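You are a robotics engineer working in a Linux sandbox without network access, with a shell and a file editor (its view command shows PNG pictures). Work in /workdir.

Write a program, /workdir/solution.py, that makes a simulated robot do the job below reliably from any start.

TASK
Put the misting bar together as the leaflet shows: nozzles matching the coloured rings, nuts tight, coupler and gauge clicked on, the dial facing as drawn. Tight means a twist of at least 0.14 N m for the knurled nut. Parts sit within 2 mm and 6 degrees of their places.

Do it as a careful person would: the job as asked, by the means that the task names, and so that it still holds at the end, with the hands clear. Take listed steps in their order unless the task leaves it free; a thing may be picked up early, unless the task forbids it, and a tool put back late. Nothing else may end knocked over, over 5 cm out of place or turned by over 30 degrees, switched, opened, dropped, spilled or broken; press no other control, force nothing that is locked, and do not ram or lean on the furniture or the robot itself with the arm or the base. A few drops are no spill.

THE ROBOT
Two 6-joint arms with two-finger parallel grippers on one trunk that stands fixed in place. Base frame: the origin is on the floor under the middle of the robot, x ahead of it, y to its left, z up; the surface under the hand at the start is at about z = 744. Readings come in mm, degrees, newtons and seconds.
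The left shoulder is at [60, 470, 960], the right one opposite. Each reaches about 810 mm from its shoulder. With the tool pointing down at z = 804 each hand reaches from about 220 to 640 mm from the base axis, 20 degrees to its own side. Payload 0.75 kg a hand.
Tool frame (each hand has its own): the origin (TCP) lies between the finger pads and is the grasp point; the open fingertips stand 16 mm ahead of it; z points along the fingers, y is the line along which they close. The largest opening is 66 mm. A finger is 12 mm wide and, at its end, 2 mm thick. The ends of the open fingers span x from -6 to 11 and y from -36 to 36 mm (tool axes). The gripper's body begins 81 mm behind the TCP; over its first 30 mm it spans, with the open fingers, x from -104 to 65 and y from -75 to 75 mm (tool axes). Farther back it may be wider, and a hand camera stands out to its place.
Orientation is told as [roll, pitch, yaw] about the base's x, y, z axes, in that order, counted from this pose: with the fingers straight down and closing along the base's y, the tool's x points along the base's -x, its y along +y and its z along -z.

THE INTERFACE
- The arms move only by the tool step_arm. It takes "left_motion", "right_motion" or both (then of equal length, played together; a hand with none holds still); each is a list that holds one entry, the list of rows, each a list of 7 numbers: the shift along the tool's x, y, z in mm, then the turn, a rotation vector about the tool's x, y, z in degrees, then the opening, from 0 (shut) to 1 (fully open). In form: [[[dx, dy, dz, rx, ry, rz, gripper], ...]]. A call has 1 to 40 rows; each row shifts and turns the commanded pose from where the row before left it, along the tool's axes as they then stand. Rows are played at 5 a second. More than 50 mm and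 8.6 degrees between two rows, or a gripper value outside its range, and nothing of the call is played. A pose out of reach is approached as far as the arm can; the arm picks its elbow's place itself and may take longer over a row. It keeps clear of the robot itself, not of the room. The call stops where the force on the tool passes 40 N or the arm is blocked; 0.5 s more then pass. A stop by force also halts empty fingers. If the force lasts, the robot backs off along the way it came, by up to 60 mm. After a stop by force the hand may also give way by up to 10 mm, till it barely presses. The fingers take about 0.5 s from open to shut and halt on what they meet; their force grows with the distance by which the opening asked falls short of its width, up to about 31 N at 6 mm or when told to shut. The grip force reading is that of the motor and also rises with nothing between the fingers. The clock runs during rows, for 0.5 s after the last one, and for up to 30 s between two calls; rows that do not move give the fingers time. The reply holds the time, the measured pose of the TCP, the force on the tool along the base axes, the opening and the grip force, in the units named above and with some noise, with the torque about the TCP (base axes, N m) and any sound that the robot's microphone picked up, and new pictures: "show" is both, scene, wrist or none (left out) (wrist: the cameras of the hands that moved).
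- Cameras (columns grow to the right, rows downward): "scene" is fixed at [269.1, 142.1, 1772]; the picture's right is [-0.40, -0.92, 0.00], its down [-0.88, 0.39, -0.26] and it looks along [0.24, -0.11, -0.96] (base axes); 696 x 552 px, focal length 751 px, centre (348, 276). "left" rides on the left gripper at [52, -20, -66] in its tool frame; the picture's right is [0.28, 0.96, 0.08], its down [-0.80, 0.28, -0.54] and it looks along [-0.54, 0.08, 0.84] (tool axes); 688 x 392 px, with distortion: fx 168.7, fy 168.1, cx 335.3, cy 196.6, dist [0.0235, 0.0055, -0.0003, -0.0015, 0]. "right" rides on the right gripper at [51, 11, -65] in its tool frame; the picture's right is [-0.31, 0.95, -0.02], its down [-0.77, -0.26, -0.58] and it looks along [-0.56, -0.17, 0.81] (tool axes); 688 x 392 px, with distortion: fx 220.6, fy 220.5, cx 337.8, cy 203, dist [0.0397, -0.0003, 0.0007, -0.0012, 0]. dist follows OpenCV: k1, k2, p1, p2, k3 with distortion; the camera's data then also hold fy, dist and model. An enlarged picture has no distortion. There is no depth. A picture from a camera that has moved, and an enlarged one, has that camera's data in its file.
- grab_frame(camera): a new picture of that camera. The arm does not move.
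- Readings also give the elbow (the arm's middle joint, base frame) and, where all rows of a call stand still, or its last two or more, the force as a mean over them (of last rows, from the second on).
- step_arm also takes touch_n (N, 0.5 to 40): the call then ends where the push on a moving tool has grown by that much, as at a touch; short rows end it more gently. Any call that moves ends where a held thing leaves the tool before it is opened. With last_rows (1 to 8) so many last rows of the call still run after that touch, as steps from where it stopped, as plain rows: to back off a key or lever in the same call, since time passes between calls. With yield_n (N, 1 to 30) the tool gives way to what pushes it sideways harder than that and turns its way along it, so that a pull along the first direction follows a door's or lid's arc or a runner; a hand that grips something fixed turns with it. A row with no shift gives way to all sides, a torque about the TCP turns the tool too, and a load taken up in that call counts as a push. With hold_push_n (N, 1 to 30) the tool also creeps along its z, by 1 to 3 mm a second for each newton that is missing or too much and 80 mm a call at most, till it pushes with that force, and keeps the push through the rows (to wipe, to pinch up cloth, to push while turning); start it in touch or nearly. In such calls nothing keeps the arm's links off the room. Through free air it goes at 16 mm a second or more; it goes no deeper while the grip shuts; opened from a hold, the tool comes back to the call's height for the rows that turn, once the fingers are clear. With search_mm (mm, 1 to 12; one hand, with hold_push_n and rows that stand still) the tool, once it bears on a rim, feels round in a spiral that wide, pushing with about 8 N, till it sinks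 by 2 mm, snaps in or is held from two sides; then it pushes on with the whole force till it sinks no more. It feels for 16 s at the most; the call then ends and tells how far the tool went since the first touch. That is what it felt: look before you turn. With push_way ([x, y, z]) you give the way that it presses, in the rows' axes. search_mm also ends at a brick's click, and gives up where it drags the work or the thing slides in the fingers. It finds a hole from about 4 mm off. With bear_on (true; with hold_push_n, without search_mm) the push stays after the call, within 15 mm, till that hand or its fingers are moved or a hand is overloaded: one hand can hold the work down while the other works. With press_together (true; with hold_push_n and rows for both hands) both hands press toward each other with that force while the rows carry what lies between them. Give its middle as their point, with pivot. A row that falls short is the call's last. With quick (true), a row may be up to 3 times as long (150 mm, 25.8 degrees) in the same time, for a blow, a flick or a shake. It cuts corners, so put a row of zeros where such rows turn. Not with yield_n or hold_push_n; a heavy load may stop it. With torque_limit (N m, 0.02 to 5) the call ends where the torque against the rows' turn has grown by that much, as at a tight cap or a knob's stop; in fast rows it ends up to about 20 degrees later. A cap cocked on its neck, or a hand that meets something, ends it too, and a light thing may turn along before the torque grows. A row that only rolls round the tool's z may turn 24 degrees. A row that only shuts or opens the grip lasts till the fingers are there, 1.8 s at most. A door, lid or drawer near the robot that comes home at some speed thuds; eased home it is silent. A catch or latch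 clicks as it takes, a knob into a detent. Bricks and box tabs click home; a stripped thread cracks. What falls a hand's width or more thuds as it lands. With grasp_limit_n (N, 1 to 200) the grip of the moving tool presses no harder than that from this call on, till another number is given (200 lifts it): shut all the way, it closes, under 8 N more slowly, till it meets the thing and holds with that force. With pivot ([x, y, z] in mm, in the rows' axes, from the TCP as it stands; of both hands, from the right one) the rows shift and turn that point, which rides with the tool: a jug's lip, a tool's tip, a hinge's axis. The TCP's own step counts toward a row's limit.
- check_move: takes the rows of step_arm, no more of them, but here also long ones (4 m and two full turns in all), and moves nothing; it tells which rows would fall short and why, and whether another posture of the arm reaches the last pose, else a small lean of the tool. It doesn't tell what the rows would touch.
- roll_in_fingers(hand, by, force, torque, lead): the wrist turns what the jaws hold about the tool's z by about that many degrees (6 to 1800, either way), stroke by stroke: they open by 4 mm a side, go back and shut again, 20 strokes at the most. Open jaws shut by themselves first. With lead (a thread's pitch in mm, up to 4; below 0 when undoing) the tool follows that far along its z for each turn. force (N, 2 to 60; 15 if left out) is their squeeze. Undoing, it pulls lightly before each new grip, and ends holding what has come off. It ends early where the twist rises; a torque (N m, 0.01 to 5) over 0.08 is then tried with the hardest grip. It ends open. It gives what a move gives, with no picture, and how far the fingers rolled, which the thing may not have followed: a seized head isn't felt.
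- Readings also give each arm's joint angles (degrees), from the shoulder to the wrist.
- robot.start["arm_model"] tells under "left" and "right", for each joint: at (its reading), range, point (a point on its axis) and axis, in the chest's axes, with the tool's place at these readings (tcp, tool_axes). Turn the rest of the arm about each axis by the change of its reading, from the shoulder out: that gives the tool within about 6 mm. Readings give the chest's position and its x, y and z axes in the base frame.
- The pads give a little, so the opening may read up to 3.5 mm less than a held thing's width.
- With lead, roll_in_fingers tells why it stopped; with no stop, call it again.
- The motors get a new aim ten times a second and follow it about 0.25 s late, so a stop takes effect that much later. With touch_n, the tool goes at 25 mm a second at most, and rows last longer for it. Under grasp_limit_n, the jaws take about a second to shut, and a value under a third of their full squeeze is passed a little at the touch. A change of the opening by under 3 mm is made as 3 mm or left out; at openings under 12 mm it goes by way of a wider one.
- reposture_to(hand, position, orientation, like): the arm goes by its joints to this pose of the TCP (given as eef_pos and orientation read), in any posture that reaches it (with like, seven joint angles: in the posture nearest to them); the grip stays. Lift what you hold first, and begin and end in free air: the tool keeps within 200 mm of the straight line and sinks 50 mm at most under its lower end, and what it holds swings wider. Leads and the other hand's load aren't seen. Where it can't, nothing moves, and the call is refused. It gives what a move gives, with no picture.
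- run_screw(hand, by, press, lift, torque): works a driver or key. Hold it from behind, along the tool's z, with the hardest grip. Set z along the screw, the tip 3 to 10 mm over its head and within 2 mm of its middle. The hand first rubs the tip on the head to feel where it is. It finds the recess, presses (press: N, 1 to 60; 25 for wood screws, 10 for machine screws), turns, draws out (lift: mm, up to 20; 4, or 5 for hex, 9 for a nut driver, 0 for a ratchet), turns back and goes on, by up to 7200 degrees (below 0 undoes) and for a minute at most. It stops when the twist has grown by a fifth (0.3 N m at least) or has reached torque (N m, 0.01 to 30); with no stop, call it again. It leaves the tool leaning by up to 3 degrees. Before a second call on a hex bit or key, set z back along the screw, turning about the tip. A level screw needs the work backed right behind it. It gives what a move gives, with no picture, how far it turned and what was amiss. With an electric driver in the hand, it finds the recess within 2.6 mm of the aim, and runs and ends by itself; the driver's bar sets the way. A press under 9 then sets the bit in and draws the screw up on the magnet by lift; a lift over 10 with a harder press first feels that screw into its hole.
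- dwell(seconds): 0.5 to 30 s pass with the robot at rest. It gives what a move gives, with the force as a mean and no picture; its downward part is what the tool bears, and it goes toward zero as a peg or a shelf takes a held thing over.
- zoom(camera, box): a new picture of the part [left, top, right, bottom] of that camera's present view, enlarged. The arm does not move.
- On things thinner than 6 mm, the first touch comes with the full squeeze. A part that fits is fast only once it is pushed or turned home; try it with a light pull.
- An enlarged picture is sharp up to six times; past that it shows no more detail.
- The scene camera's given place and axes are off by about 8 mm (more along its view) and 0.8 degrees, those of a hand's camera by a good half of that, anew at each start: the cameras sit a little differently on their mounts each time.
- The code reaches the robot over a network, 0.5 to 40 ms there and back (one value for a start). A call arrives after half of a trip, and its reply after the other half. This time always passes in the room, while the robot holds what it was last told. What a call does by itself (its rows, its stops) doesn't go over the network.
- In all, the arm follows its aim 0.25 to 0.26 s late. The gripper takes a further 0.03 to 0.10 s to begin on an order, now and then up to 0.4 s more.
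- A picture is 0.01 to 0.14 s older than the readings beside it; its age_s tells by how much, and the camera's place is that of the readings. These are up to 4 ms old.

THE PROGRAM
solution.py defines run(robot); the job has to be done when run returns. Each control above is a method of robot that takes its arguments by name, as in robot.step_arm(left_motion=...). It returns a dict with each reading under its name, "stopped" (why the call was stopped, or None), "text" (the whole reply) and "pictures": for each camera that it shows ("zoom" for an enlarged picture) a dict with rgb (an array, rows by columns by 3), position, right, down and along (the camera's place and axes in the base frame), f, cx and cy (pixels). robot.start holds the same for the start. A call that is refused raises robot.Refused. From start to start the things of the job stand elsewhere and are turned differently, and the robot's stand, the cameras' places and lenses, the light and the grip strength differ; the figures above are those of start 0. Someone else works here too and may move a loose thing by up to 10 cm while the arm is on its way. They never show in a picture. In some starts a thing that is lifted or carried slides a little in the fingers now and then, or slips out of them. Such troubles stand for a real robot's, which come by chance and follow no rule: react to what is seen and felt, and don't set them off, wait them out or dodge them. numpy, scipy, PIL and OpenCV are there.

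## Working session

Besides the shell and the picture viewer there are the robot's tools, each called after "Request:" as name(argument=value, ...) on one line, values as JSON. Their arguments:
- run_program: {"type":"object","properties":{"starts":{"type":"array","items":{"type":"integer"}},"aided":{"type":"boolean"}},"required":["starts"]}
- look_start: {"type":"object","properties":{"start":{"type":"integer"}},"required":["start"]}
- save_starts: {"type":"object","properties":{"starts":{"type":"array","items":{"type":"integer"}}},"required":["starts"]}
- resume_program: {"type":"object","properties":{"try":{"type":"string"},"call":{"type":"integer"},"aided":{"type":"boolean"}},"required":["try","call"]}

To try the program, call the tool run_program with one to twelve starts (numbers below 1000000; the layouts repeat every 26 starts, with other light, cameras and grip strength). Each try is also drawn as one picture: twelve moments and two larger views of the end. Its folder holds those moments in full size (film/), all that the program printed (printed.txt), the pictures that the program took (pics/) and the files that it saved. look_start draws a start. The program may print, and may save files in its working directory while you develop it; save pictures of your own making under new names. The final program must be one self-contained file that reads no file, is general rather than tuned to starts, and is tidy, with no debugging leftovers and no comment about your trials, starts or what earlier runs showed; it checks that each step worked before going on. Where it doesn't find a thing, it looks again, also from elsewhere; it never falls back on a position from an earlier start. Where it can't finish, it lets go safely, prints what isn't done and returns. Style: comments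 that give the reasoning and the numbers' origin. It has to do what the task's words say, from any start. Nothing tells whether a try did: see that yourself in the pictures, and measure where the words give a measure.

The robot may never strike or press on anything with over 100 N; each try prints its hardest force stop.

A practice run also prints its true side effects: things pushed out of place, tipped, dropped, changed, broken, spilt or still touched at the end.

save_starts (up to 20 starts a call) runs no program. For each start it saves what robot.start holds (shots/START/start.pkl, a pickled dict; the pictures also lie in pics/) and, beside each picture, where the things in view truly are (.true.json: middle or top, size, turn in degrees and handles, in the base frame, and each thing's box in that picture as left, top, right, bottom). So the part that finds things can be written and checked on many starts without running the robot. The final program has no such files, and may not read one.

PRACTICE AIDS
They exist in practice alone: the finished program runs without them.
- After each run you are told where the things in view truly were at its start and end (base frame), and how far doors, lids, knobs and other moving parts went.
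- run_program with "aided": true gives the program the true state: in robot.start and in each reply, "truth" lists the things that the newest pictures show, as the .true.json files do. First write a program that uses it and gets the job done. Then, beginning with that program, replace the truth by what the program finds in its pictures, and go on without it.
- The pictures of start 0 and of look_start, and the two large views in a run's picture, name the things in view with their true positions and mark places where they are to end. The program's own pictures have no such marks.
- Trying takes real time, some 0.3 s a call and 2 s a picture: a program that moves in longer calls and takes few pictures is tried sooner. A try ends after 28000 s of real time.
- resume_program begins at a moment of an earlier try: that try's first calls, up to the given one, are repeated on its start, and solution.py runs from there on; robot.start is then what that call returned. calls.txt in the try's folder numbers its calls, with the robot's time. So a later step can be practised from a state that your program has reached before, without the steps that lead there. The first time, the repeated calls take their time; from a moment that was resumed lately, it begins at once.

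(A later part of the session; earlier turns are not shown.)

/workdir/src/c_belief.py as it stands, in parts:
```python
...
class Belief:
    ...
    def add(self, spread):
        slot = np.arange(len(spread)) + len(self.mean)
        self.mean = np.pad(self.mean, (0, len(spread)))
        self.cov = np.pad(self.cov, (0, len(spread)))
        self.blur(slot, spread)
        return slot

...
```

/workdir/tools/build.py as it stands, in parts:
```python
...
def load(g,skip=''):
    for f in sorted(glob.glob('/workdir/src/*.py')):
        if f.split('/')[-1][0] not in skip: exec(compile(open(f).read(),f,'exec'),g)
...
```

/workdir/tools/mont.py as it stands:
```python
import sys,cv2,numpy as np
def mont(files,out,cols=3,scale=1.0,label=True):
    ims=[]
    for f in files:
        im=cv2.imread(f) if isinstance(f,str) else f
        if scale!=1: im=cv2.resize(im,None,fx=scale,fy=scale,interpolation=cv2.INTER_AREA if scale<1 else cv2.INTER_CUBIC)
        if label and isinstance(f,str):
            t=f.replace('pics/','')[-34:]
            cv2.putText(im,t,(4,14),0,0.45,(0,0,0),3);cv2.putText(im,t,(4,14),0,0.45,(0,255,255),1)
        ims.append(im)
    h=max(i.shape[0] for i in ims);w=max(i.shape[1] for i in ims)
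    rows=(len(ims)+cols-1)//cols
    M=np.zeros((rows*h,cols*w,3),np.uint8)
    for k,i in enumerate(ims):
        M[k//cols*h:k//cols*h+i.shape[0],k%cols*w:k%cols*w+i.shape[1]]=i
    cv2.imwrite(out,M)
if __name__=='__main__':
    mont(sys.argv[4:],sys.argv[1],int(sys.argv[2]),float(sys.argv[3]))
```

```bash
cd /workdir && cat src/d_vision.py
```

```text
# ----------------------------------------------------------------------------------------------
# Vision. A thing is measured by drawing its colour boundaries where the belief expects them and
# pulling them onto the edges in the picture.
# ----------------------------------------------------------------------------------------------

COLOURS = {"red": (155, 48, 50), "yellow": (170, 135, 38), "green": (42, 105, 58),
           "blue": (45, 78, 145), "white": (185, 185, 182), "black": (42, 43, 45),
           "brass": (105, 78, 30), "mesh": (110, 115, 125), "table": (100, 120, 138)}


def tone(rgb):
    """Log brightness and two log colour ratios. Differences of these don't depend on a camera's
    gain or colour cast; brightness counts a third, since shading changes it."""
    axes = np.array([[0.2, 0.2, 0.2], [0.707, -0.707, 0], [0.408, 0.408, -0.816]], np.float32)
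    return np.log(np.asarray(rgb, np.float32) + 10) @ axes.T


TONES = {name: tone(rgb) for name, rgb in COLOURS.items()}


class Picture:
    """An undistorted picture, with the node of the camera that took it."""

    def __init__(self, data, camera):
        self.camera = camera
        self.focal = np.array([data["f"], data.get("fy", data["f"])])
        self.centre = np.array([data["cx"], data["cy"]]) - 0.5  # counted from a pixel's middle
        self.rgb = np.asarray(data["rgb"], np.float32)
        self.size = np.array(self.rgb.shape[1::-1])
        valid = np.ones(self.rgb.shape[:2], np.float32)
        if "dist" in data:
            lens = np.c_[np.r_[np.diag(self.focal), [[0, 0]]], np.r_[self.centre, 1]]
            maps = cv2.initUndistortRectifyMap(lens, np.array(data["dist"], float), None, lens,
                                               self.rgb.shape[1::-1], cv2.CV_32FC1)
            self.rgb = cv2.remap(self.rgb, *maps, cv2.INTER_LINEAR, borderMode=cv2.BORDER_REPLICATE)
            valid = cv2.remap(valid, *maps, cv2.INTER_NEAREST)
        self.valid = cv2.erode(valid, np.ones((9, 9)), borderValue=0)
        self.tone = tone(cv2.GaussianBlur(self.rgb, (0, 0), 0.7))

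    def pixels(self, seen):
        """Where points given in the camera's frame appear."""
        return seen[..., :2] / seen[..., 2:] * self.focal + self.centre

    def rays(self, pixels):
        flat = (np.asarray(pixels, float) - self.centre) / self.focal
        return np.concatenate([flat, np.ones(flat.shape[:-1] + (1,))], -1)

    def project(self, points):
        seen = apply(inverse(self.camera.pose()), points)
        seen[..., 2] = np.maximum(seen[..., 2], 1)
        return self.pixels(seen)

    def on_level(self, pixels, height):
        """The points at this height that appear at the given pixels."""
        eye = self.camera.pose()
        rays = self.rays(pixels) @ eye[:3, :3].T
        return eye[:3, 3] + rays * (height - eye[2, 3]) / np.minimum(rays[..., 2:], -1e-3)


def sample(image, pixels):
    """The image at a two-dimensional array of pixel positions."""
    return cv2.remap(image, pixels.astype(np.float32), None, cv2.INTER_LINEAR,
                     borderMode=cv2.BORDER_REPLICATE)


class View:
    """The pieces of some things as one camera sees them."""

    NEAR = 8  # a camera shows nothing that is nearer

    def __init__(self, picture, things, base=None):
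        self.picture = picture
        self.items = list(base.items) if base else []
        to_camera = inverse(picture.camera.pose())
        for thing in things:
            pose = to_camera @ thing.pose()
            for piece in thing.pieces:
                seen = apply(pose, piece.corners)
                if seen[:, 2].max() > self.NEAR:
                    pixels = picture.pixels(np.c_[seen[:, :2], np.maximum(seen[:, 2], 0.1)])
                    low, high = pixels.min(0), pixels.max(0)
                    if (high > 0).all() and (low < picture.size).all():
                        self.items.append((thing, piece, pose, seen, low, high))

    def first_hits(self, pixels):
        """Number of the piece seen at each pixel, -1 for the background."""
        rays = self.picture.rays(pixels)
        depth, hit = np.full(len(pixels), np.inf), np.full(len(pixels), -1)
        for number, (_, piece, pose, _, low, high) in enumerate(self.items):
            near = np.flatnonzero(((pixels >= low) & (pixels <= high)).all(1))
            if len(near):
                normals = piece.planes[:, :3] @ pose[:3, :3].T
                slopes = rays[near] @ normals.T + 1e-12
                depths = (normals @ pose[:3, 3] - piece.planes[:, 3]) / slopes
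                enter = np.where(slopes < 0, depths, self.NEAR).max(1)
                leave = np.where(slopes > 0, depths, np.inf).min(1)
                nearer = (enter < leave) & (enter < depth[near])
                depth[near[nearer]], hit[near[nearer]] = enter[nearer], number
        return hit

    def rim(self, number, spacing):
        """Evenly spaced points on one piece's silhouette, with their outward normals."""
        seen = self.items[number][3]
        pixels = self.picture.pixels(seen)
        a = cv2.convexHull(pixels.astype(np.float32), returnPoints=False)[:, 0]
        b = np.roll(a, -1)
        sides = pixels[b] - pixels[a]
        lengths = norm(sides, axis=1) + 1e-9
        walked = np.r_[0, np.cumsum(lengths)]
        step = max(2.0, spacing * self.picture.focal[0] / seen[:, 2].mean())
        stops = np.arange(step / 2, walked[-1], max(step, walked[-1] / 300))
        side = np.searchsorted(walked, stops) - 1
        share = (stops - walked[side]) / lengths[side]
        start, end = seen[a[side]], seen[b[side]]
        share = share * start[:, 2] / (share * start[:, 2] + (1 - share) * end[:, 2])
        normals = sides[side, ::-1] * [1, -1] / lengths[side, None]
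        return np.c_[start + share[:, None] * (end - start), normals, np.full(len(side), number)]


class Outline:
    """Visible colour boundaries of some pieces, with one colour for `gap` px on either side."""

    def __init__(self, view, numbers, spacing, gap):
        rims = np.concatenate([np.zeros((0, 6))] + [view.rim(n, spacing) for n in numbers])
        pixels = view.picture.pixels(rims[:, :3])
        if len(rims):
            inside = sample(view.picture.valid, pixels[None])[0] > 0.99
            rims, pixels = rims[inside], pixels[inside]
        probes = np.concatenate([pixels + d * rims[:, 3:5] for d in (-gap, -0.3, 0.3, gap)])
        hits = view.first_hits(probes).reshape(4, -1)
        colours = np.array([item[1].colour for item in view.items] + ["table"])[hits]
        keep = ((hits[1] == rims[:, 5]) & (colours[0] == colours[1]) & (colours[2] == colours[3])
                & (colours[1] != colours[2]))
        self.picture, self.count = view.picture, int(keep.sum())
        self.seen, self.normals, self.pixels = rims[keep, :3], rims[keep, 3:5], pixels[keep]
        self.inner, self.outer = colours[1, keep], colours[2, keep]
        self.contrast = np.array([TONES[a] - TONES[b] for a, b in zip(self.inner, self.outer)])
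        # Wire mesh shines, so it may be lighter or darker than a pale background.
        self.vague = (self.inner == "mesh") & np.isin(self.outer, ("table", "white"))

    def likeness(self, step):
        """How well steps in tone across the boundary match the expected ones, from 0 to 1."""
        full, size = norm(self.contrast, axis=-1), norm(step, axis=-1) + 1e-6
        along = np.maximum((step * self.contrast).sum(-1) / full, 0)
        match = np.minimum(2.5 * along / full, 1) * (along / size) ** 2
        return np.where(self.vague, np.minimum(size / 0.1, 1) * 0.5, match)

    def edges(self, reach):
        """Distance along each normal to the best edge within reach, and its likeness."""
        steps = np.arange(-np.ceil(reach) - 2, np.ceil(reach) + 2.1, 0.5)
        line = self.pixels + steps[:, None, None] * self.normals
        beside = self.normals[:, ::-1] * [0.7, -0.7]
        rgb = (sample(self.picture.rgb, line - beside) + sample(self.picture.rgb, line + beside)) / 2
        tones = tone(rgb)
        likeness = self.likeness(tones[:-6] - tones[6:])
        slope, steps = norm(rgb[2:-4] - rgb[4:-2], axis=-1), steps[3:-3]
        peak = (slope[1:-1] >= slope[:-2]) & (slope[1:-1] > slope[2:])
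        merit = (likeness * slope ** 0.5 * np.exp(-0.5 * (steps[:, None] / reach) ** 2))[1:-1] * peak
        best, each = merit.argmax(0) + 1, np.arange(self.count)
        before, top, after = (slope[best + d, each] for d in (-1, 0, 1))
        between = 0.25 * (after - before) / np.maximum(2 * top - before - after, 1e-6)
        return steps[best] + between.clip(-0.25, 0.25), likeness[best, each] * peak[best - 1, each]


class Fit:
    """One thing fitted to one picture. The belief changes only when the fit is accepted.

    All that matters here is the thing's pose against the camera, so the work is done on those six
    numbers, scaled to unit spread (`move`); `gain` carries them back to the whole belief."""

    def __init__(self, picture, thing, others, pieces=None):
        self.picture, self.thing, self.belief = picture, thing, thing.belief
        self.pieces = pieces or thing.pieces
        self.backdrop = View(picture, [other for other in others if other is not thing])
        self.spacing = 2.5 if thing.kind == "bar" else 1.0
        rates = thing.jacobian() - picture.camera.jacobian()
        scaled = rates * np.repeat([1, 500], 3)[:, None]
        spreads, axes = np.linalg.eigh(scaled @ self.belief.cov @ scaled.T)
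        self.gain = self.belief.cov @ scaled.T @ axes / np.sqrt(np.maximum(spreads, 1e-6))
        self.rates = rates @ self.gain
        self.move, self.left = np.zeros(6), np.eye(6)
        self.support = self.length = 0.0
        if self.search():
            self.refine()

    def outline(self, gap):
        """The outline at the present estimate, and how its pixels shift with `move`."""
        mean = self.belief.mean
        self.belief.mean = mean + self.gain @ self.move
        view, eye = View(self.picture, [self.thing], self.backdrop), self.picture.camera.pose()
        self.belief.mean = mean
        numbers = [n for n, (thing, piece, _, seen, _, _) in enumerate(view.items)
                   if thing is self.thing and piece in self.pieces and seen[:, 2].min() > View.NEAR]
        outline = Outline(view, numbers, self.spacing, gap)
        points = apply(eye, outline.seen)
        speeds = (self.rates[:3].T + np.cross(self.rates[3:].T, points[:, None])) @ eye[:3, :3]
        depth = outline.seen[:, None, 2:]
        flow = (speeds[..., :2] - speeds[..., 2:] * outline.seen[:, None, :2] / depth) / depth
        return outline, flow * self.picture.focal

    def search(self):
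        """Try random poses, ever closer round the best ones, until edges are within reach."""
        dice = np.random.default_rng(0)
        outline, flow = self.outline(1.5)
        if outline.count < 8:
            return False
        scale = self.picture.focal[0] / np.median(outline.seen[:, 2])
        root = 1.4 * np.eye(6)
        for _ in range(6):
            doubt = np.sqrt(np.median(((root.T @ flow) ** 2).sum((1, 2))) / 2)
            if doubt < max(1.2, 0.3 * scale):
                break
            gap = float(np.clip(doubt / 2, 1.5, max(1.5, 3 * scale)))
            wide, wide_flow = self.outline(gap)
            if wide.count >= 8:
                outline, flow = wide, wide_flow
            else:
                outline, flow = self.outline(1.5)
                if outline.count < 8:
                    return False
            tries = dice.normal(size=(400, 6)) * dice.choice([0.4, 1, 1], (400, 1)) @ root.T
            pixels = outline.pixels + np.einsum("tk,nkc->tnc", tries, flow)
            inner, outer = (sample(self.picture.tone, pixels + d * outline.normals) for d in (-gap, gap))
            merit = outline.likeness(inner - outer).mean(1) - 0.003 * ((self.move + tries) ** 2).sum(1)
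            best = tries[np.argsort(-merit)[:20]]
            weights = np.exp(-np.arange(20) / 4)
            middle = weights @ best / weights.sum()
            self.move = self.move + middle
            scatter = (best - middle).T * weights @ (best - middle) / weights.sum()
            root = np.linalg.cholesky(scatter + 0.03 * root @ root.T)
        return True

    def refine(self):
        for reach in (1.5, 1.0, 0.6, 0.6):
            outline, flow = self.outline(1.5)
            if outline.count < 8:
                self.support = self.length = 0.0
                return
            scale = self.picture.focal[0] / outline.seen[:, 2]
            offsets, likeness = outline.edges(reach * max(3.0, np.median(scale)))
            # A seventh unknown takes up the little by which blur makes an outline fatter.
            noise = np.hypot(0.35, 0.08 * scale)
            slopes = np.c_[(flow * outline.normals[:, None]).sum(-1), 0.5 * noise]
            # Neighbouring points share their errors, so all count as a few independent ones.
            share = min(1.0, (60 if self.thing.kind == "bar" else 25) / outline.count)
            step = np.zeros(7)
            for width in (4, 3, 2, 2):
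                misses = (offsets - slopes @ step) / (noise * width * reach / 0.6)
                weights = share * likeness * (likeness > 0.2) / (noise * (1 + misses ** 2)) ** 2
                left = np.linalg.inv(np.eye(7) + slopes.T * weights @ slopes)
                step = left @ (slopes.T @ (weights * offsets) - np.r_[self.move, 0])
            self.move, self.left = self.move + step[:6], left[:6, :6]
        found = (np.abs(offsets - slopes @ step) < 3 * noise) & (likeness > 0.3)
        weights = np.where(outline.vague, 0.2, 1.0)
        self.support = float(weights @ found / weights.sum())
        self.length = float(weights @ np.maximum(self.spacing, 2 / scale))
        self.dbg = outline, found, offsets - slopes @ step

    def accept(self):
        self.belief.mean = self.belief.mean + self.gain @ self.move
        self.belief.cov = self.belief.cov - self.gain @ (np.eye(6) - self.left) @ self.gain.T
```

```bash
cd /workdir && cat src/e_arm.py src/f_motion.py
```

```text
# ----------------------------------------------------------------------------------------------
# Arms. Link sizes and joint ranges are those of robot.start["arm_model"]. Joints, from the trunk
# out: waist, shoulder, elbow, forearm roll, wrist, tool roll.
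# ----------------------------------------------------------------------------------------------

UPPER_ARM = np.array([59.55, 0, 300])
FOREARM, HAND = 300.0, 199.8
ELBOW_STRAIGHT = np.arctan2(UPPER_ARM[0], UPPER_ARM[2]) / RAD
DOWN = spin("y", 180)  # the tool at orientation [0, 0, 0]
OPEN = 66.0


def links(joints):
    """Frames of the six joints and of the tool, from the shoulder."""
    q = np.moveaxis(np.asarray(joints, float), -1, 0)
    steps = [spin("z", q[0]), spin("y", q[1]), shift(*UPPER_ARM) @ spin("y", q[2] - 90),
             shift(FOREARM) @ spin("x", q[3]), spin("y", q[4]), spin("x", q[5]),
             shift(HAND) @ spin("y", 90)]
    return list(itertools.accumulate(steps, np.matmul))


def solve(poses):
    """Joints for tool poses given from the shoulder, with the elbow up and the wrist bent down.
    Beyond reach the arm comes out stretched straight."""
    wrist = poses[..., :3, 3] - HAND * poses[..., :3, 2]
    upper = norm(UPPER_ARM)
    span = np.clip(norm(wrist, axis=-1), 50, upper + FOREARM)
    lift = np.arccos(np.clip((upper ** 2 + span ** 2 - FOREARM ** 2) / (2 * upper * span), -1, 1))
    bend = np.arccos(np.clip((span ** 2 - upper ** 2 - FOREARM ** 2) / (2 * upper * FOREARM), -1, 1))
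    waist = heading(wrist)
    shoulder = (np.arctan2(norm(wrist[..., :2], axis=-1), wrist[..., 2]) - lift) / RAD - ELBOW_STRAIGHT
    elbow = bend / RAD + ELBOW_STRAIGHT
    rest = spin("y", 90 - shoulder - elbow) @ spin("z", -waist) @ poses @ spin("y", -90)
    return np.stack([waist, shoulder, elbow, np.arctan2(rest[..., 1, 0], -rest[..., 2, 0]) / RAD,
                     np.arccos(np.clip(rest[..., 0, 0], -1, 1)) / RAD,
                     np.arctan2(rest[..., 0, 1], rest[..., 0, 2]) / RAD], -1)


def joint_axes(frames):
    """Direction of each joint's axis, and a point on it."""
    return (np.array([f[:3, k] for f, k in zip(frames, (2, 1, 1, 0, 1, 0))]),
            np.array([f[:3, 3] for f in frames[:6]]))


def gravity_torques(joints):
    """Rough load on each joint in N m, from guessed link masses; only its trend matters."""
    frames = links(joints)
    axes, points = joint_axes(frames)
    masses = [(1, 0.8, UPPER_ARM / 2), (2, 0.7, (150, 0, 0)), (4, 0.3, (60, 0, 0)), (5, 0.5, (100, 0, 20))]
    torques = np.zeros(6)
    for link, kg, centre in masses:
        levers = apply(frames[link], centre) - points[:link + 1]
        torques[:link + 1] += (np.cross(levers, -9.8e-3 * kg * UP) * axes[:link + 1]).sum(1)
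    return torques


class Arm(Node):
    """One arm. As a node it is the tool's true pose; `joints` is what the motors read."""

    # What the joint offsets leave unexplained of the tool's pose; it changes with the posture.
    SLACK = (0.5, 0.5, 0.5, 0.15, 0.15, 0.15)

    def __init__(self, belief, side, start):
        self.side = side
        shoulder = np.add(start["chest position"], start["arm_model"][side]["point"][1])
        self.base = shift(*shoulder.round())
        super().__init__(belief, Node(belief, None, self.base, (2, 2, 1, 0.25, 0.25, 0)), None, self.SLACK)
        self.offsets = belief.add((1.2, 0.9, 0.9, 2, 1.6, 2))
        self.sag = belief.add((0, 0.1, 0.15, 1, 1, 0))  # degrees per N m
        self.fingers = Thing("fingers", self, np.eye(4), (0.2, 0.1, 0.2, 0.1, 0.1, 0.1))
        self.joints = None
        self.read(start)
        # The task gives a hand camera's errors as a good half of 8 mm and 0.8 degrees.
        self.camera = Camera(self.belief, side, self, start, self.reading, (4.5, 4.5, 4.5, 0.5, 0.5, 0.5))

    def read(self, reply):
        def value(name):
            return np.array(reply[f"{self.side}_{name}"], float)

        roll, pitch, yaw = value("orientation")
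        self.reading = shift(*value("eef_pos")) @ spin("z", yaw) @ spin("y", pitch) @ spin("x", roll) @ DOWN
        before, self.joints = self.joints, solve(inverse(self.base) @ self.reading)
        self.load = gravity_torques(self.joints)
        if before is not None:
            self.belief.fade(self.slot, self.SLACK, np.exp(-norm(self.joints - before) / 60))
        self.width, self.force, self.torque = float(value("gripper_width")), value("wrist_force"), value("torque")

    def errors(self, load):
        return self.belief.mean[self.offsets] + self.belief.mean[self.sag] * load

    def local(self):
        return nudged(links(self.joints + self.errors(self.load))[-1], self.belief.mean[self.slot])

    def jacobian(self):
        rates = super().jacobian()
        axes, points = joint_axes(self.parent.pose() @ links(self.joints + self.errors(self.load)))
        per_joint = np.r_[np.cross(points, axes).T, axes.T] * RAD
        rates[:, self.offsets] += per_joint
        rates[:, self.sag] += per_joint * self.load
        return rates

    def joints_for(self, pose):
        """The joint readings at which the tool truly has this pose."""
        joints = solve(nudged(inverse(self.parent.pose()) @ pose, -self.belief.mean[self.slot]))
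        return joints - self.errors(gravity_torques(joints - self.belief.mean[self.offsets]))


class Camera(Node):
    def __init__(self, belief, name, parent, start, carrier, spread):
        data = start["pictures"][name]
        axes = Rotation.from_matrix(np.array([data["right"], data["down"], data["along"]]).T).as_matrix()
        super().__init__(belief, parent, inverse(carrier) @ frame(axes, data["position"]), spread)
        self.name, self.lens = name, data
class Hand(Arm):
    """An arm that can be moved. The robot never tells the pose it is commanded to, and rows count
    from that pose, so `aim` keeps track of it."""

    def __init__(self, rig, side):
        super().__init__(rig.belief, side, rig.robot.start)
        self.rig = rig
        self.aim = self.reading.copy()
        self.opening = 1.0

    def aimed(self):
        return solve(inverse(self.base) @ self.aim)

    def row_to(self, pose):
        # The robot rounds rows to 0.1 mm and 0.01 degrees.
        step = inverse(self.aim) @ pose
        move, twist = step[:3, 3].round(1), turn_vector(step[:3, :3]).round(2)
        self.aim = self.aim @ frame(turn(twist), move)
        return [*move.tolist(), *twist.tolist(), self.opening]

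    def play(self, aims, **options):
        for first in range(0, len(aims), 40):
            rows = [self.row_to(pose) for pose in aims[first:first + 40]]
            reply = self.rig.call("step_arm", **{self.side + "_motion": [rows]}, **options)
            if reply["stopped"] or "out of reach" in reply["text"]:
                return reply
        return reply

    def glide(self, joints, rows=1, rest=0, **options):
        start = self.aimed()
        rows = max(rows, int(np.abs((joints - start) / (3, 3, 3, 4, 4, 6)).max()) + 1)
        path = list(np.linspace(start, joints, rows + 1)[1:]) + [joints] * rest
        return self.play(self.base @ links(path)[-1], **options)

    def nudge(self, by, pace=8, **options):
        by = np.pad(np.asarray(by, float), (0, 6 - len(by)))
        rows = int(max(norm(by[:3]) / pace, norm(by[3:]) / 5)) + 1
        return self.play([nudged(self.aim, by * (k + 1) / rows) for k in range(rows)], **options)

    def grip(self, width, **options):
        self.opening = float(np.clip(width / OPEN, 0, 1))
        return self.play([self.aim], **options)

    def correct(self, goal, **options):
        error = difference(goal, self.pose())
        lead = self.aim[:3, 3] - self.reading[:3, 3]
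        swing = np.cross(UP, self.reading[:3, 3] - self.base[:3, 3])
        across = swing / norm(swing) * np.sign(error[:3] @ swing)
        by = error * np.repeat([1, norm(error[3:]) > 1], 3)
        if error[:3] @ across > 0.3:
            by[:3] += across * max(0, 0.12 * RAD * norm(swing) - lead @ across)
        if error[2] < -1:
            by[2] -= max(0, lead[2])
        return self.nudge(by, **options)

    def settle(self, goal, across=0.5, height=2.0, tries=8):
        for k in range(tries):
            error = difference(goal, self.pose())
            if norm(error[:2]) < across and abs(error[2]) < height and norm(error[3:]) < 1.5:
                log('settled', k, error)
                return True
            self.correct(goal)
        log('NOT settled', difference(goal, self.pose()))
        return False


class Rig:
    def __init__(self, robot):
        self.robot, self.belief = robot, Belief()
        self.hands = [Hand(self, side) for side in ("left", "right")]
        self.scene = Camera(self.belief, "scene", None, robot.start, np.eye(4), (8, 8, 10, 0.7, 0.7, 0.7))

    def call(self, control, **arguments):
        reply = getattr(self.robot, control)(**arguments)
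        if "left_eef_pos" in reply:
            for hand in self.hands:
                hand.read(reply)
        return reply

    def picture(self, camera, points=None):
        """The camera's whole view, or as much of it as shows the points, enlarged."""
        if points is None:
            return Picture(self.call("grab_frame", camera=camera.name)["pictures"][camera.name], camera)
        lens = camera.lens
        size = np.array(lens["rgb"].shape[1::-1])
        seen = apply(inverse(camera.pose()), points)
        pixels = seen[:, :2] / np.maximum(seen[:, 2:], 1) * lens["f"] + (lens["cx"], lens["cy"])
        low, high = pixels.min(0).clip(0, size), pixels.max(0).clip(0, size)
        half = size / 2 * np.clip(((high - low + 16) / size).max(), 1 / 6, 1)  # sharp up to six times
        middle = ((low + high) / 2).clip(half, size - half)
        box = np.r_[middle - half, middle + half].round().tolist()
        return Picture(self.call("zoom", camera=camera.name, box=box)["pictures"]["zoom"], camera)
```

```bash
cd /workdir && cat exp/x_base.py exp/x1.py tools/build.py tools/dbg.py
```

```text
import pickle,time
np.set_printoptions(precision=1,suppress=True,linewidth=220)
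_L=open('log.txt','w');NC=[0];TR={}
def log(*a): print(NC[0],*a,file=_L,flush=True)
_call=Rig.call
def call(self,c,**k):
    r=_call(self,c,**k);NC[0]+=1;self.last=r
    t=r['text'];ex=[l for l in t.split('\n') if not l.startswith(('left','right','chest','time_s'))]
    if c not in('zoom','grab_frame') and (r['stopped'] or ' '.join(ex).strip() not in SEEN): log('  TEXT',c,r['stopped'],' | '.join(ex)[:600]);SEEN.add(' '.join(ex).strip())
    return r
SEEN=set();Rig.call=call
class X:
    def __init__(s,robot,truth):
        s.rig=rig=Rig(robot);b=rig.belief
        s.table=Node(b,None,shift(z=truth[0][3]),(0,0,.3,0,0,0))
        s.things=[Thing(k,s.table,shift(x,y)@spin('z',yaw),(.4,.4,0,0,0,.4)) for k,x,y,z,yaw in truth];s.bar=s.things[0]
    def all(s): return s.things+[h.fingers for h in s.rig.hands]
    def see(s,cam,things=None,pts=None,tag=''):
        p=s.rig.picture(cam,pts);fs=[];T0=cam.pose()
        for t in things or s.things:
            f=Fit(p,t,s.all(),t.pieces[:2] if t.kind=='fingers' else None);fs.append(f)
            if f.support>.6 and f.length>20:f.accept()
        log('see',tag,difference(cam.pose(),T0),' '.join('%s%.2f/%d'%(f.thing.kind[0],f.support,f.length) for f in fs if f.length>5))
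        cv2.imwrite(f'd{NC[0]:03d}_{tag}.png',draw_fit(p,fs));return fs
    def truth(s,pt):
        s.see(s.rig.scene,[s.bar],np.add(pt,[[30,30,30],[-30,-30,-30]]),'scene')
        for t in s.rig.last.get('truth',[]):
            if norm(np.array(t['centre'][:2])-pt[:2])<30 or 'bar' in t['name']: log('   TRUE',{k:v for k,v in t.items() if k not in('box','size')})
    def to(s,h,T,rest=1): h.glide(h.joints_for(T),rest=rest)
    def calib(s,h,poses):
        for w in(40,66):
            h.grip(w);s.see(h.camera,[h.fingers],apply(h.pose(),[(0,-45,16),(0,45,16),(0,0,-20),(10,0,30)]),'fing')
        for T in poses: s.to(h,T);s.see(h.camera,tag='cal')
    def tool(s,h,xy,tilt=0,yaw=0): return spin('z',heading(np.array(xy[:2])-h.base[:2,3])+yaw)@spin('y',-tilt)@DOWN
    def lift(s,h,z): h.nudge([0,0,z],pace=20)
    def pick(s,h,t,hh,w,G=(3,0,11),tilt=0,yaw=0,goal=None):
        R=s.tool(h,t.pose()[:2,3],tilt,yaw);goal=goal or (lambda:shift(*apply(t.pose(),[0,0,hh]))@R@shift(*np.negative(G)))
        h.opening=w/66;s.to(h,shift(z=120)@goal(),0);s.to(h,shift(z=35)@goal());s.see(h.camera,[t],t.corners(),'pre')
        h.settle(shift(z=20)@goal(),1,5);h.settle(shift(z=4)@goal(),.8,2.5);h.settle(goal(),.8,1.2)
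        s.see(h.camera,[t],t.corners(),'at');h.grip(0);h.play([h.aim])
        L=inverse(h.pose())@t.pose();log('grasp',t.kind,h.width,L[:3,3],L[:3,2]*57,s.rig.last[h.side+'_grip_force']);L[1,3]=0
        t.attach(h,L,(1,.5,1,2,2,2));s.lift(h,60);s.see(h.camera,[t],t.corners(),'held');L=t.local();log('held',h.width,L[:3,3],L[:3,2]*57,np.sqrt(np.diag(t.belief.cov))[t.slot]);s.lift(h,80)
    def put(s,h,t,seat,entry,tilt=0,yaw=0,depth=None):
        R=s.tool(h,apply(s.bar.pose(),seat),tilt,yaw)
        def goal(z):
            L=t.local();Q=frame(turn(aligning((R@L)[:3,2],UP)),0)@R
            return shift(*apply(s.bar.pose(),np.add(seat,[0,0,z])))@Q@shift(*-L[:3,3])
        s.to(h,goal(entry+50),0);s.to(h,goal(entry+12));pts=np.r_[t.corners(),apply(s.bar.pose(),np.add(seat,[[-40,0,-45],[40,0,-45],[0,20,-60],[0,-20,-60]]))]
        s.see(h.camera,[s.bar],tag='port');s.see(h.camera,[s.bar,t],pts,'port');h.settle(goal(entry+5),.5,2.5)
        for z in np.arange(entry+2,-4 if depth is None else depth,-3):
            h.correct(goal(z));log('down',z,difference(h.pose(),goal(0)),h.force,(h.aim-h.reading)[:3,3])
        return goal
def save(x,name):
    r=x.rig.robot;x.rig.robot=None;import sys,types
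    m=sys.modules.setdefault(X.__module__,types.ModuleType(X.__module__));m.__dict__.update({k:v for k,v in globals().items() if isinstance(v,type)})
    pickle.dump((x,NC[0]),open(name+'.pkl','wb'));x.rig.robot=r;log('SAVED',name)
def restore(robot,path):
    import sys,types
    m=sys.modules.setdefault(X.__module__,types.ModuleType(X.__module__));m.__dict__.update({k:v for k,v in globals().items() if isinstance(v,type)})
    x,NC[0]=pickle.load(open(path,'rb'));x.rig.robot=robot;return x
def tru(x,P,r=30):
    return ' '.join('%s %s y%d t%d z%d;'%(t['name'][-6:],t['centre'][:2],t['yaw'],t['tilt'],t['foot_top_z'][0]) for t in x.rig.last.get('truth',[]) if norm(np.array(t['centre'][:2])-P[:2])<r or 'bar' in t['name'])
def run(robot):
    x=X(robot,[('bar',521,30,747,-91),('strainer',516,334,0,0),('yellow nozzle',297,113,0,0),('nut',574,346,0,0),('strainer',319,237,0,0),('strainer',621,193,0,0),('red nozzle',607,95,0,0),('nut',337,17,0,0),('green nozzle',397,3,0,0)])
    h=x.rig.hands[0];bar=x.bar
    x.calib(h,[shift(380,150,950)@DOWN,shift(450,250,900)@spin('z',-40)@spin('y',15)@DOWN,shift(430,80,900)@spin('z',-70)@spin('y',-20)@DOWN])
    for t,hh,w,z,entry,G in((x.things[1],28,34,PORT_TOP-22,22,(3,0,11)),(x.things[2],10,34,PORT_TOP+8.9,6,(3,0,11)),(x.things[3],8,50,PORT_TOP,28,(0,0,11))):
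        x.pick(h,t,hh,w,G);goal=x.put(h,t,(-120,0,z),entry,depth=-1,yaw=160*(t.kind=='nut'));P=apply(bar.pose(),(-120,0,70))
        if t.kind=='nut':break
        h.grip(h.width+12);x.lift(h,100);t.attach(bar,shift(-120,0,z),(.7,.7,.3,1.5,1.5,0))
    save(x,'nut')
    def rep(tag): log(tag,'roll %.0f'%h.joints[5],(inverse(bar.pose())@h.pose())[:3,3],h.width,h.force,'Tz %.2f lag %.2f'%(h.torque[2],h.aimed()[5]-h.joints[5]))
    z0=(inverse(bar.pose())@h.pose())[2,3]
    for i in range(4):
        for k in range(11):
            r=h.play([h.aim@spin('z',10*j) for j in(1,2,3)],torque_limit=.25);rep('turn')
            if r['stopped']:break
        x.see(x.rig.scene,[bar],np.add(P,[[30,30,30],[-30,-30,-30]]),'roll');log(tru(x,P))
        if r['stopped']: save(x,'tight');break
        h.grip(48);h.nudge([0,0,12]);h.play([h.aim@spin('z',-22*j) for j in range(1,16)]);bar.blur((2,2,0,0,0,1));x.see(h.camera,[bar],tag='re')
        h.settle(shift(*apply(bar.pose(),(-120,0,z0-2*i-2)))@x.tool(h,P,0,160),.5,1.5);h.grip(0);rep('grip')
    for k in range(4):
        h.play([h.aim]*3);rep('after')
"""python3 tools/build.py [extra.py ...] : src/*.py (+extras) -> solution.py"""
import glob,sys
def text(extra=(),skip=''):
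    fs=[f for f in sorted(glob.glob('/workdir/src/*.py')) if f.split('/')[-1][0] not in skip]+list(extra)
    return '\n\n\n'.join(open(f).read().strip('\n') for f in fs)+'\n'
def load(g,skip=''):
    for f in sorted(glob.glob('/workdir/src/*.py')):
        if f.split('/')[-1][0] not in skip: exec(compile(open(f).read(),f,'exec'),g)
if __name__=='__main__': open('/workdir/solution.py','w').write(text(sys.argv[1:]))
def draw_fit(pic,fits,sc=1):
    im=cv2.resize((255*(pic.rgb[...,::-1].clip(0,255)/255)**.8).astype(np.uint8),None,fx=sc,fy=sc,interpolation=cv2.INTER_CUBIC)
    for f in fits:
        if not hasattr(f,'dbg'): continue
        o,ok,_=f.dbg
        for u,g in zip(o.pixels,ok): cv2.circle(im,tuple(np.round(((u+.5)*sc-.5)*16).astype(int)),8,(0,255,0) if g else (255,0,255),-1,cv2.LINE_AA,4)
        cv2.putText(im,'%.2f'%f.support,tuple((o.pixels.max(0)*sc).clip(12,pic.size*sc-[30,3]).astype(int)),0,.4,(0,255,255),1)
    return im
```

```bash
cd /workdir && grep -n -v -E " turn | see |down|settled" runs/019_start1/log.txt | cut -c1-230 | head -50; ls runs/019_start1 | head -80 | tr '\n' ' '
```

```text
1:1   TEXT step_arm None 
12:20 grasp strainer 16.5 [ 2.9 -0.8 38.9] [  0.2   0.1 -57. ] 33.0
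14:22 held 16.5 [ 2.7  0.  39. ] [  0.6   0.1 -57. ] [0.3 0.2 0.4 0.3 0.3 1.8]
32:52 grasp yellow nozzle 0.0 [ 3.2 -0.2 19.9] [ -0.5  -0.  -57. ] 22.5
34:54 held 0.0 [ 3.2  0.  19.9] [ -0.5  -0.  -57. ] [1.  0.5 1.  2.  2.  2. ]
46:99 grasp nut 30.2 [-0.7  1.1 18.1] [  0.3  -0.4 -57. ] 33.4
48:101 held 30.2 [-1.1  0.  18.3] [ -0.1  -0.3 -57. ] [0.3 0.1 0.3 0.8 1.4 1.6]
63:125 SAVED nut
76:137 ng bar [522.0, 31.0] y-91 t0 z747; rainer [523.0, 151.0] y58 t0 z789; ed nut [524.0, 151.0] y-11 t0 z809;
79:150 grip roll -163 [-120.1   -0.5   76.5] 30.0 [-1.6  0.3  2. ] Tz 0.00 lag -0.10
92:162 ng bar [522.0, 31.0] y-91 t0 z747; rainer [522.0, 152.0] y58 t0 z789; ed nut [523.0, 151.0] y20 t0 z807;
95:175 grip roll -164 [-120.2   -0.1   78. ] 30.0 [ 9.6 -7.4  0. ] Tz 0.06 lag 0.08
108:187 ng bar [522.0, 35.0] y-91 t0 z747; rainer [523.0, 155.0] y58 t0 z789; ed nut [523.0, 155.0] y50 t0 z805;
111:200 grip roll -163 [-120.     0.6   75.1] 30.0 [-6.9  2.7  1.7] Tz 0.02 lag 0.02
117:206   TEXT step_arm stopped in row 3 (left hand): the held thing left the tool; the commanded pose is now the measured one stopped in row 3 (left hand): the held thing left the tool; the commanded pose is now the measured one
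120:207 ng bar [532.0, 27.0] y-96 t0 z747; rainer [546.0, 147.0] y53 t0 z789; ed nut [545.0, 147.0] y-46 t0 z805;
121:207 SAVED tight
122:208 after roll 3 [-128.5    3.3   74.3] 0.0 [0.5 0.9 0.7] Tz 0.00 lag 14.27
123:209 after roll 3 [-128.5    3.3   74.3] 0.0 [ 0.7 -0.9  1.3] Tz -0.01 lag 14.27
124:210 after roll 3 [-128.5    3.3   74.3] 0.0 [-0.8 -0.3  0.7] Tz -0.05 lag 14.27
125:211 after roll 3 [-128.5    3.3   74.3] 0.0 [ 0.2 -0.3  1.5] Tz -0.06 lag 14.27
calls.txt d002_fing.png d004_fing.png d006_cal.png d008_cal.png d010_cal.png d013_pre.png d018_at.png d022_held.png d026_port.png d027_port.png d044_pre.png d050_at.png d054_held.png d058_port.png d059_port.png d074_pre.png d097_at.png d101_held.png d105_port.png d106_port.png d137_roll.png d141_re.png d162_roll.png d166_re.png d187_roll.png d191_re.png d207_roll.png film film.png log.txt nut.pkl pics printed.txt solution.py tight.pkl 
```

```bash
cd /workdir && rm -f v/a.png && python3 tools/mont.py v/a.png 4 0.6 shots/{0,1,2,3,4,5,6,7,8,9,10,11}/pics/*scene.png 2>&1 | tail -3; ls shots/0 shots/0/pics
```

```text
shots/0:
pics
start.pkl

shots/0/pics:
000_left.json
000_left.png
000_left.true.json
000_right.json
000_right.png
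000_right.true.json
000_scene.json
000_scene.png
000_scene.true.json
```

```bash
cd /workdir && sed -n 2,36p runs/019_start1/log.txt | cut -c1-200; rm -f v/b.png; python3 tools/mont.py v/b.png 2 0.8 runs/019_start1/d0{06_cal,10_cal,44_pre,50_at}.png
```

```text
2 see fing [-2.4  0.5 -1.8  0.2 -0.3  0.3] f1.00/109
4 see fing [-0.1  0.1  0.1 -0.  -0.  -0.1] f0.97/79
6 see cal [ 3.4  5.5  0.6  2.1  0.9 -3.7] b0.95/928 y0.96/49 s0.86/65 s0.73/66 r1.00/69 n0.87/136 g1.00/71
8 see cal [ 0.1 -0.9  1.  -0.1 -0.   0. ] b0.95/741 s0.97/67 y0.96/87 n1.00/60 s0.99/66 s0.99/70 r1.00/77 n0.95/124
10 see cal [-0.1  0.1 -0.5  0.1  0.1 -0. ] b0.93/1195 s0.86/97 r1.00/72 n0.86/132 g1.00/68
13 see pre [ 0.7 -1.1  0.1 -0.1  0.1  0. ] s0.92/62
15 settled 2 [ 0.8  0.   1.4  0.  -0.4 -0. ]
16 settled 1 [-0.6 -0.  -0.9  0.  -0.3 -0.1]
17 settled 1 [-0.2 -0.2  0.1  0.1 -0.2 -0.1]
18 see at [ 0.1 -0.1  0.3  0.   0.1 -0. ] s0.98/63
20 grasp strainer 16.5 [ 2.9 -0.8 38.9] [  0.2   0.1 -57. ] 33.0
22 see held [ 0.  0.  0.  0.  0. -0.] s0.85/55
22 held 16.5 [ 2.7  0.  39. ] [  0.6   0.1 -57. ] [0.3 0.2 0.4 0.3 0.3 1.8]
26 see port [ 0.2 -0.1  0.1 -0.1 -0.1 -0. ] b0.93/1217
27 see port [-0.2 -0.1 -0.   0.  -0.1 -0. ] b0.94/517 s0.15/55
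30 settled 3 [ 0.2 -0.2  1.3 -0.2 -0.4  0.1]
31 down 24 [ 0.2 -0.4 24.8  0.2  0.4 -0.1] [-4.4  2.7  0.8] [ 0.2  1.5 -3.5]
32 down 21 [ 1.2 -0.8 24.2  0.1  0.1 -0.1] [ 2.9 -1.4  1.9] [-1.   2.2 -6.8]
33 down 18 [ 0.8 -0.6 19.  -0.   0.1 -0.1] [ 1.3 -1.2  2.6] [-1.8  2.8 -7.8]
34 down 15 [ 0.1 -0.1 14.5 -0.   0.1 -0.2] [ 1.7 -1.1  1.7] [-1.9  2.8 -7.4]
35 down 12 [-0.5  0.3 10.8  0.   0.1 -0.2] [ 2.4 -1.7  2.5] [-1.4  2.5 -6.2]
36 down 9 [-0.5  0.3  9.1 -0.   0.1 -0.2] [ 2. -2.  2.] [-1.   2.2 -6.3]
37 down 6 [-0.6  0.5  5.5  0.1  0.2 -0.2] [-4.4  3.7  1.4] [-0.4  1.7 -5.7]
38 down 3 [-0.5  0.4  2.1  0.2  0.4 -0.2] [-8.1  6.1  0.6] [ 0.   1.3 -4.7]
39 down 0 [-0.5  0.4  2.   0.2  0.4 -0.2] [-8.4  6.3  1.8] [ 0.5  0.9 -6.7]
44 see pre [0. 0. 0. 0. 0. 0.] y0.00/62
45 settled 1 [-0.6  0.5  1.5  0.6  0.4  0.1]
46 settled 1 [ 0.3 -0.5 -0.6  0.7  0.4  0.1]
49 settled 3 [ 0.1 -0.3  1.   0.3  0.2  0.1]
50 see at [0. 0. 0. 0. 0. 0.] y0.00/66
52 grasp yellow nozzle 0.0 [ 3.2 -0.2 19.9] [ -0.5  -0.  -57. ] 22.5
54 see held [0. 0. 0. 0. 0. 0.] y0.00/33
54 held 0.0 [ 3.2  0.  19.9] [ -0.5  -0.  -57. ] [1.  0.5 1.  2.  2.  2. ]
58 see port [ 0.1 -0.  -0.3 -0.  -0.1 -0. ] b0.92/1455
59 see port [-0.1 -0.2  0.1  0.  -0.   0. ] b0.92/492 y0.14/29
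```

View /workdir/v/a.png

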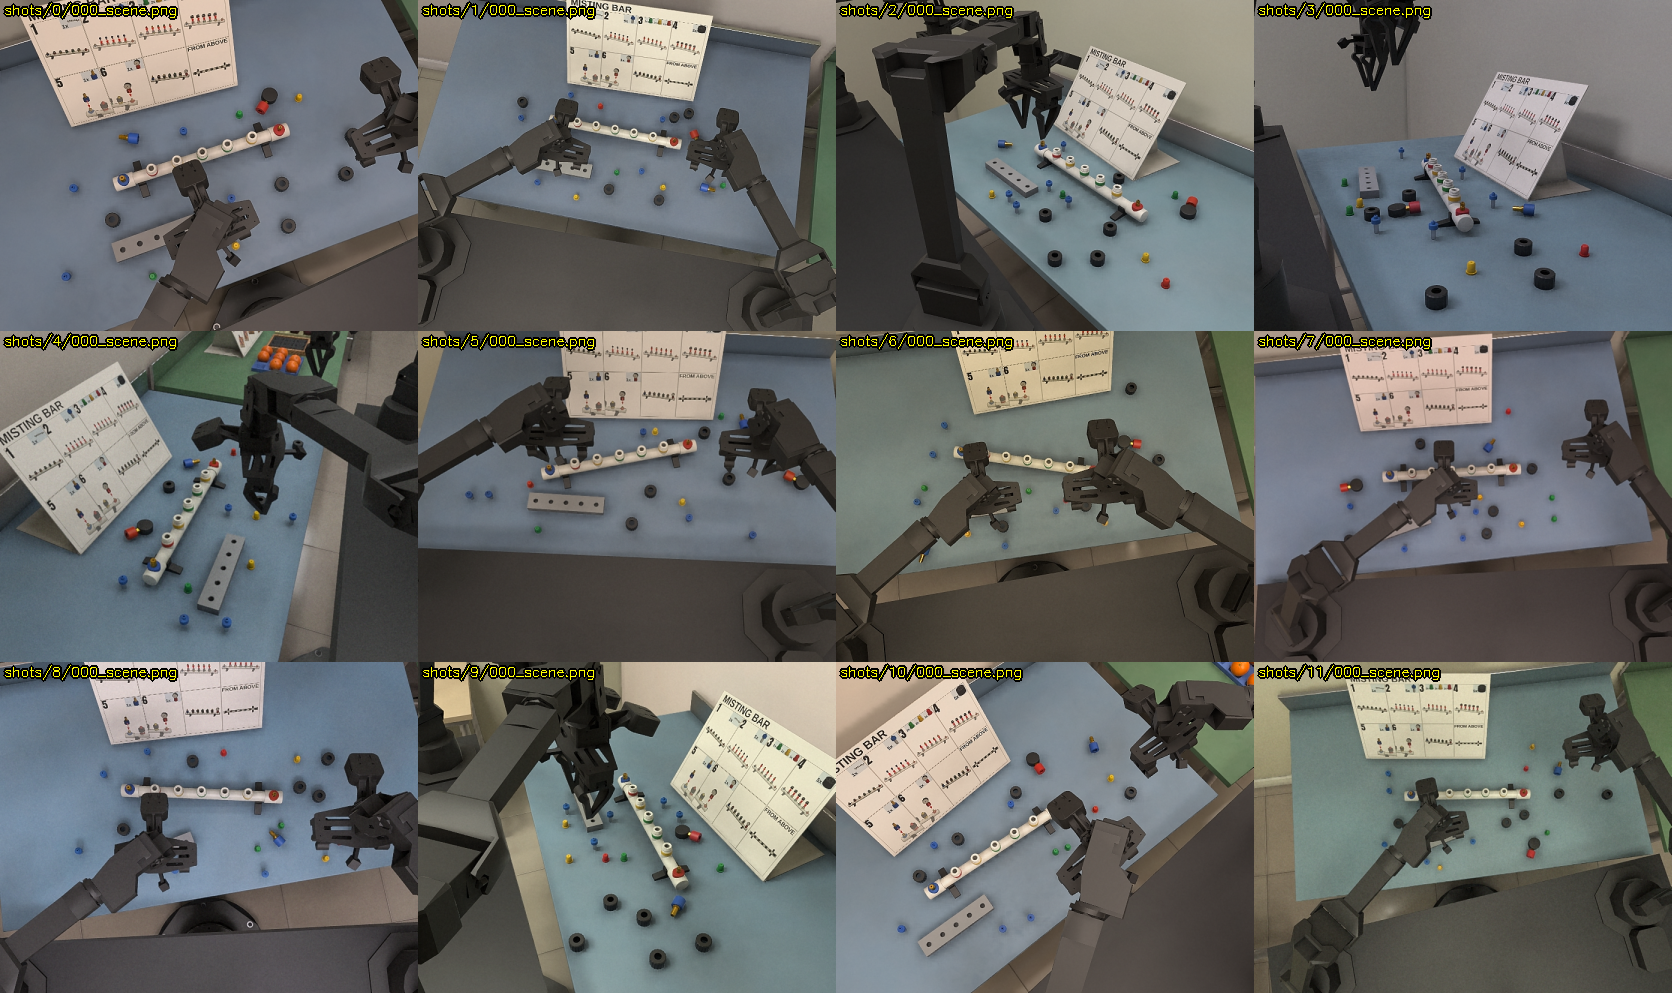

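View /workdir/v/b.png

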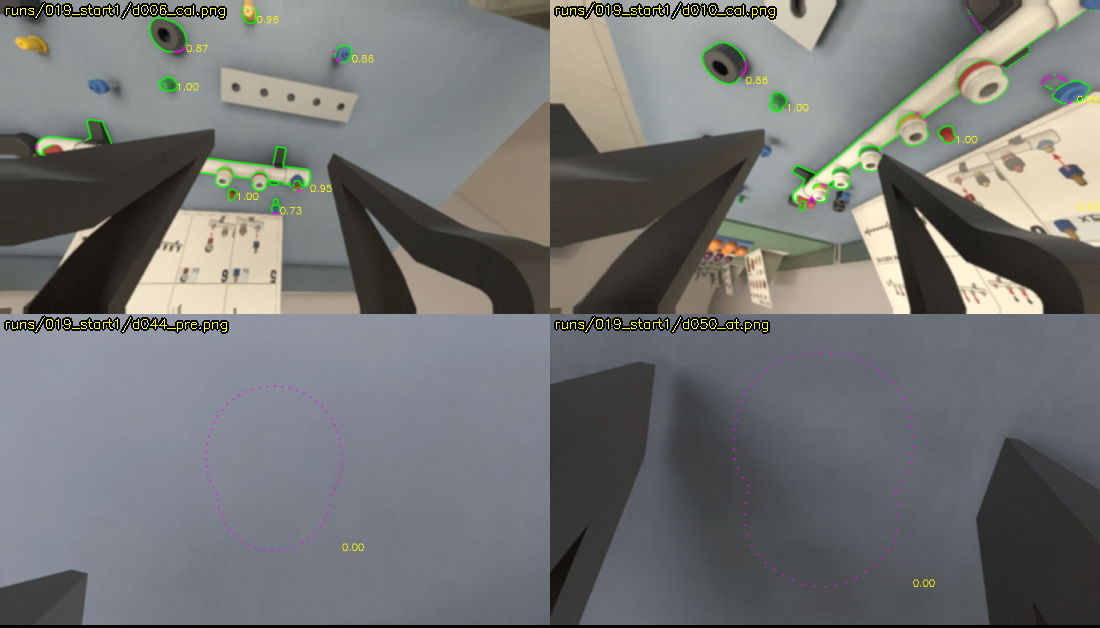

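```bash
cd /workdir && python3 - <<'E'
import json,numpy as np
t=json.load(open('shots/4/pics/000_scene.true.json'))
t=t if isinstance(t,list) else t.get('things',t)
seen=set()
for x in t:
    if x['name'] not in seen: print(x);seen.add(x['name'])
for s in range(26):
    t=json.load(open(f'shots/{s}/pics/000_scene.true.json'));t=t if isinstance(t,list) else t.get('things',t)
    print(s,' | '.join('%s %s %s %s'%(x['name'][-8:],x['centre'],x['size'],x['yaw']) for x in t if not any(k in x['name'] for k in('nut','nozzle','strainer')))[:260].replace('.0',''))
E
```

```text
{'name': 'misting bar', 'centre': [530.0, -32.0, 767.0], 'size': [424.0, 90.0, 64.0], 'yaw': -91.0, 'tilt': 0, 'foot_top_z': [735.0, 799.0], 'box': [237, 211, 377, 424]}
{'name': 'strainer', 'centre': [444.0, -81.0, 753.0], 'size': [18.0, 18.0, 37.0], 'yaw': 97.0, 'tilt': 0, 'foot_top_z': [735.0, 772.0], 'box': [374, 288, 387, 309]}
{'name': 'red nozzle', 'centre': [503.0, -343.0, 744.0], 'size': [18.0, 18.0, 19.0], 'yaw': 63.0, 'tilt': 0, 'foot_top_z': [735.0, 754.0], 'box': [384, 196, 394, 209]}
{'name': 'yellow nozzle', 'centre': [376.0, -95.0, 744.0], 'size': [18.0, 18.0, 19.0], 'yaw': 174.0, 'tilt': 0, 'foot_top_z': [735.0, 754.0], 'box': [421, 300, 433, 316]}
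{'name': 'green nozzle', 'centre': [418.0, -196.0, 744.0], 'size': [18.0, 18.0, 19.0], 'yaw': 143.0, 'tilt': 0, 'foot_top_z': [735.0, 754.0]}
{'name': 'knurled nut', 'centre': [621.0, -125.0, 745.0], 'size': [32.0, 32.0, 22.0], 'yaw': -129.0, 'tilt': 0, 'foot_top_z': [735.0, 756.0], 'box': [271, 249, 292, 271]}
0 ting bar [537, 41, 776] [424, 90, 64] -95
1 ting bar [521, 30, 779] [424, 90, 64] -91
2 ting bar [557, -164, 779] [424, 90, 64] -86
3 ting bar [488, 32, 773] [424, 90, 64] -101
4 ting bar [530, -32, 767] [424, 90, 64] -91
5 ting bar [461, -73, 776] [424, 90, 64] -76
6 ting bar [496, -49, 769] [424, 90, 64] -108
7 ting bar [490, 49, 781] [424, 90, 64] -90
8 ting bar [533, -6, 768] [424, 90, 64] -96
9 ting bar [528, 48, 781] [424, 90, 64] -94
10 ting bar [501, 208, 770] [424, 90, 64] -97
11 ting bar [514, -76, 768] [424, 90, 64] -102
12 ting bar [544, 101, 776] [424, 90, 64] -83
13 ting bar [526, -26, 770] [424, 90, 64] -100 |  coupler [327, -113, 751] [26, 26, 46] -21
14 ting bar [479, -33, 764] [424, 90, 64] -72
15 ting bar [585, 147, 776] [424, 90, 64] 94
16 ting bar [471, 51, 762] [424, 90, 64] -89
17 ting bar [518, 97, 776] [424, 90, 64] -92
18 ting bar [526, 38, 781] [424, 90, 64] -94
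19 ting bar [544, 29, 763] [424, 90, 64] -101
20 ting bar [522, -7, 779] [424, 90, 64] -82
21 ting bar [533, 31, 778] [424, 90, 64] -90
22 ting bar [486, 125, 770] [424, 90, 64] -88
23 ting bar [547, 345, 780] [424, 90, 64] -89
24 ting bar [576, 168, 766] [424, 90, 64] 91
25 ting bar [477, 91, 765] [424, 90, 64] -95
```

```bash
cd /workdir && rm -f v/a.png && python3 tools/mont.py v/a.png 5 0.5 shots/{12,13,14,15,16,17,18,19,20,21,22,23,24,25,41}/pics/*scene.png
```

```text
(no output)
```

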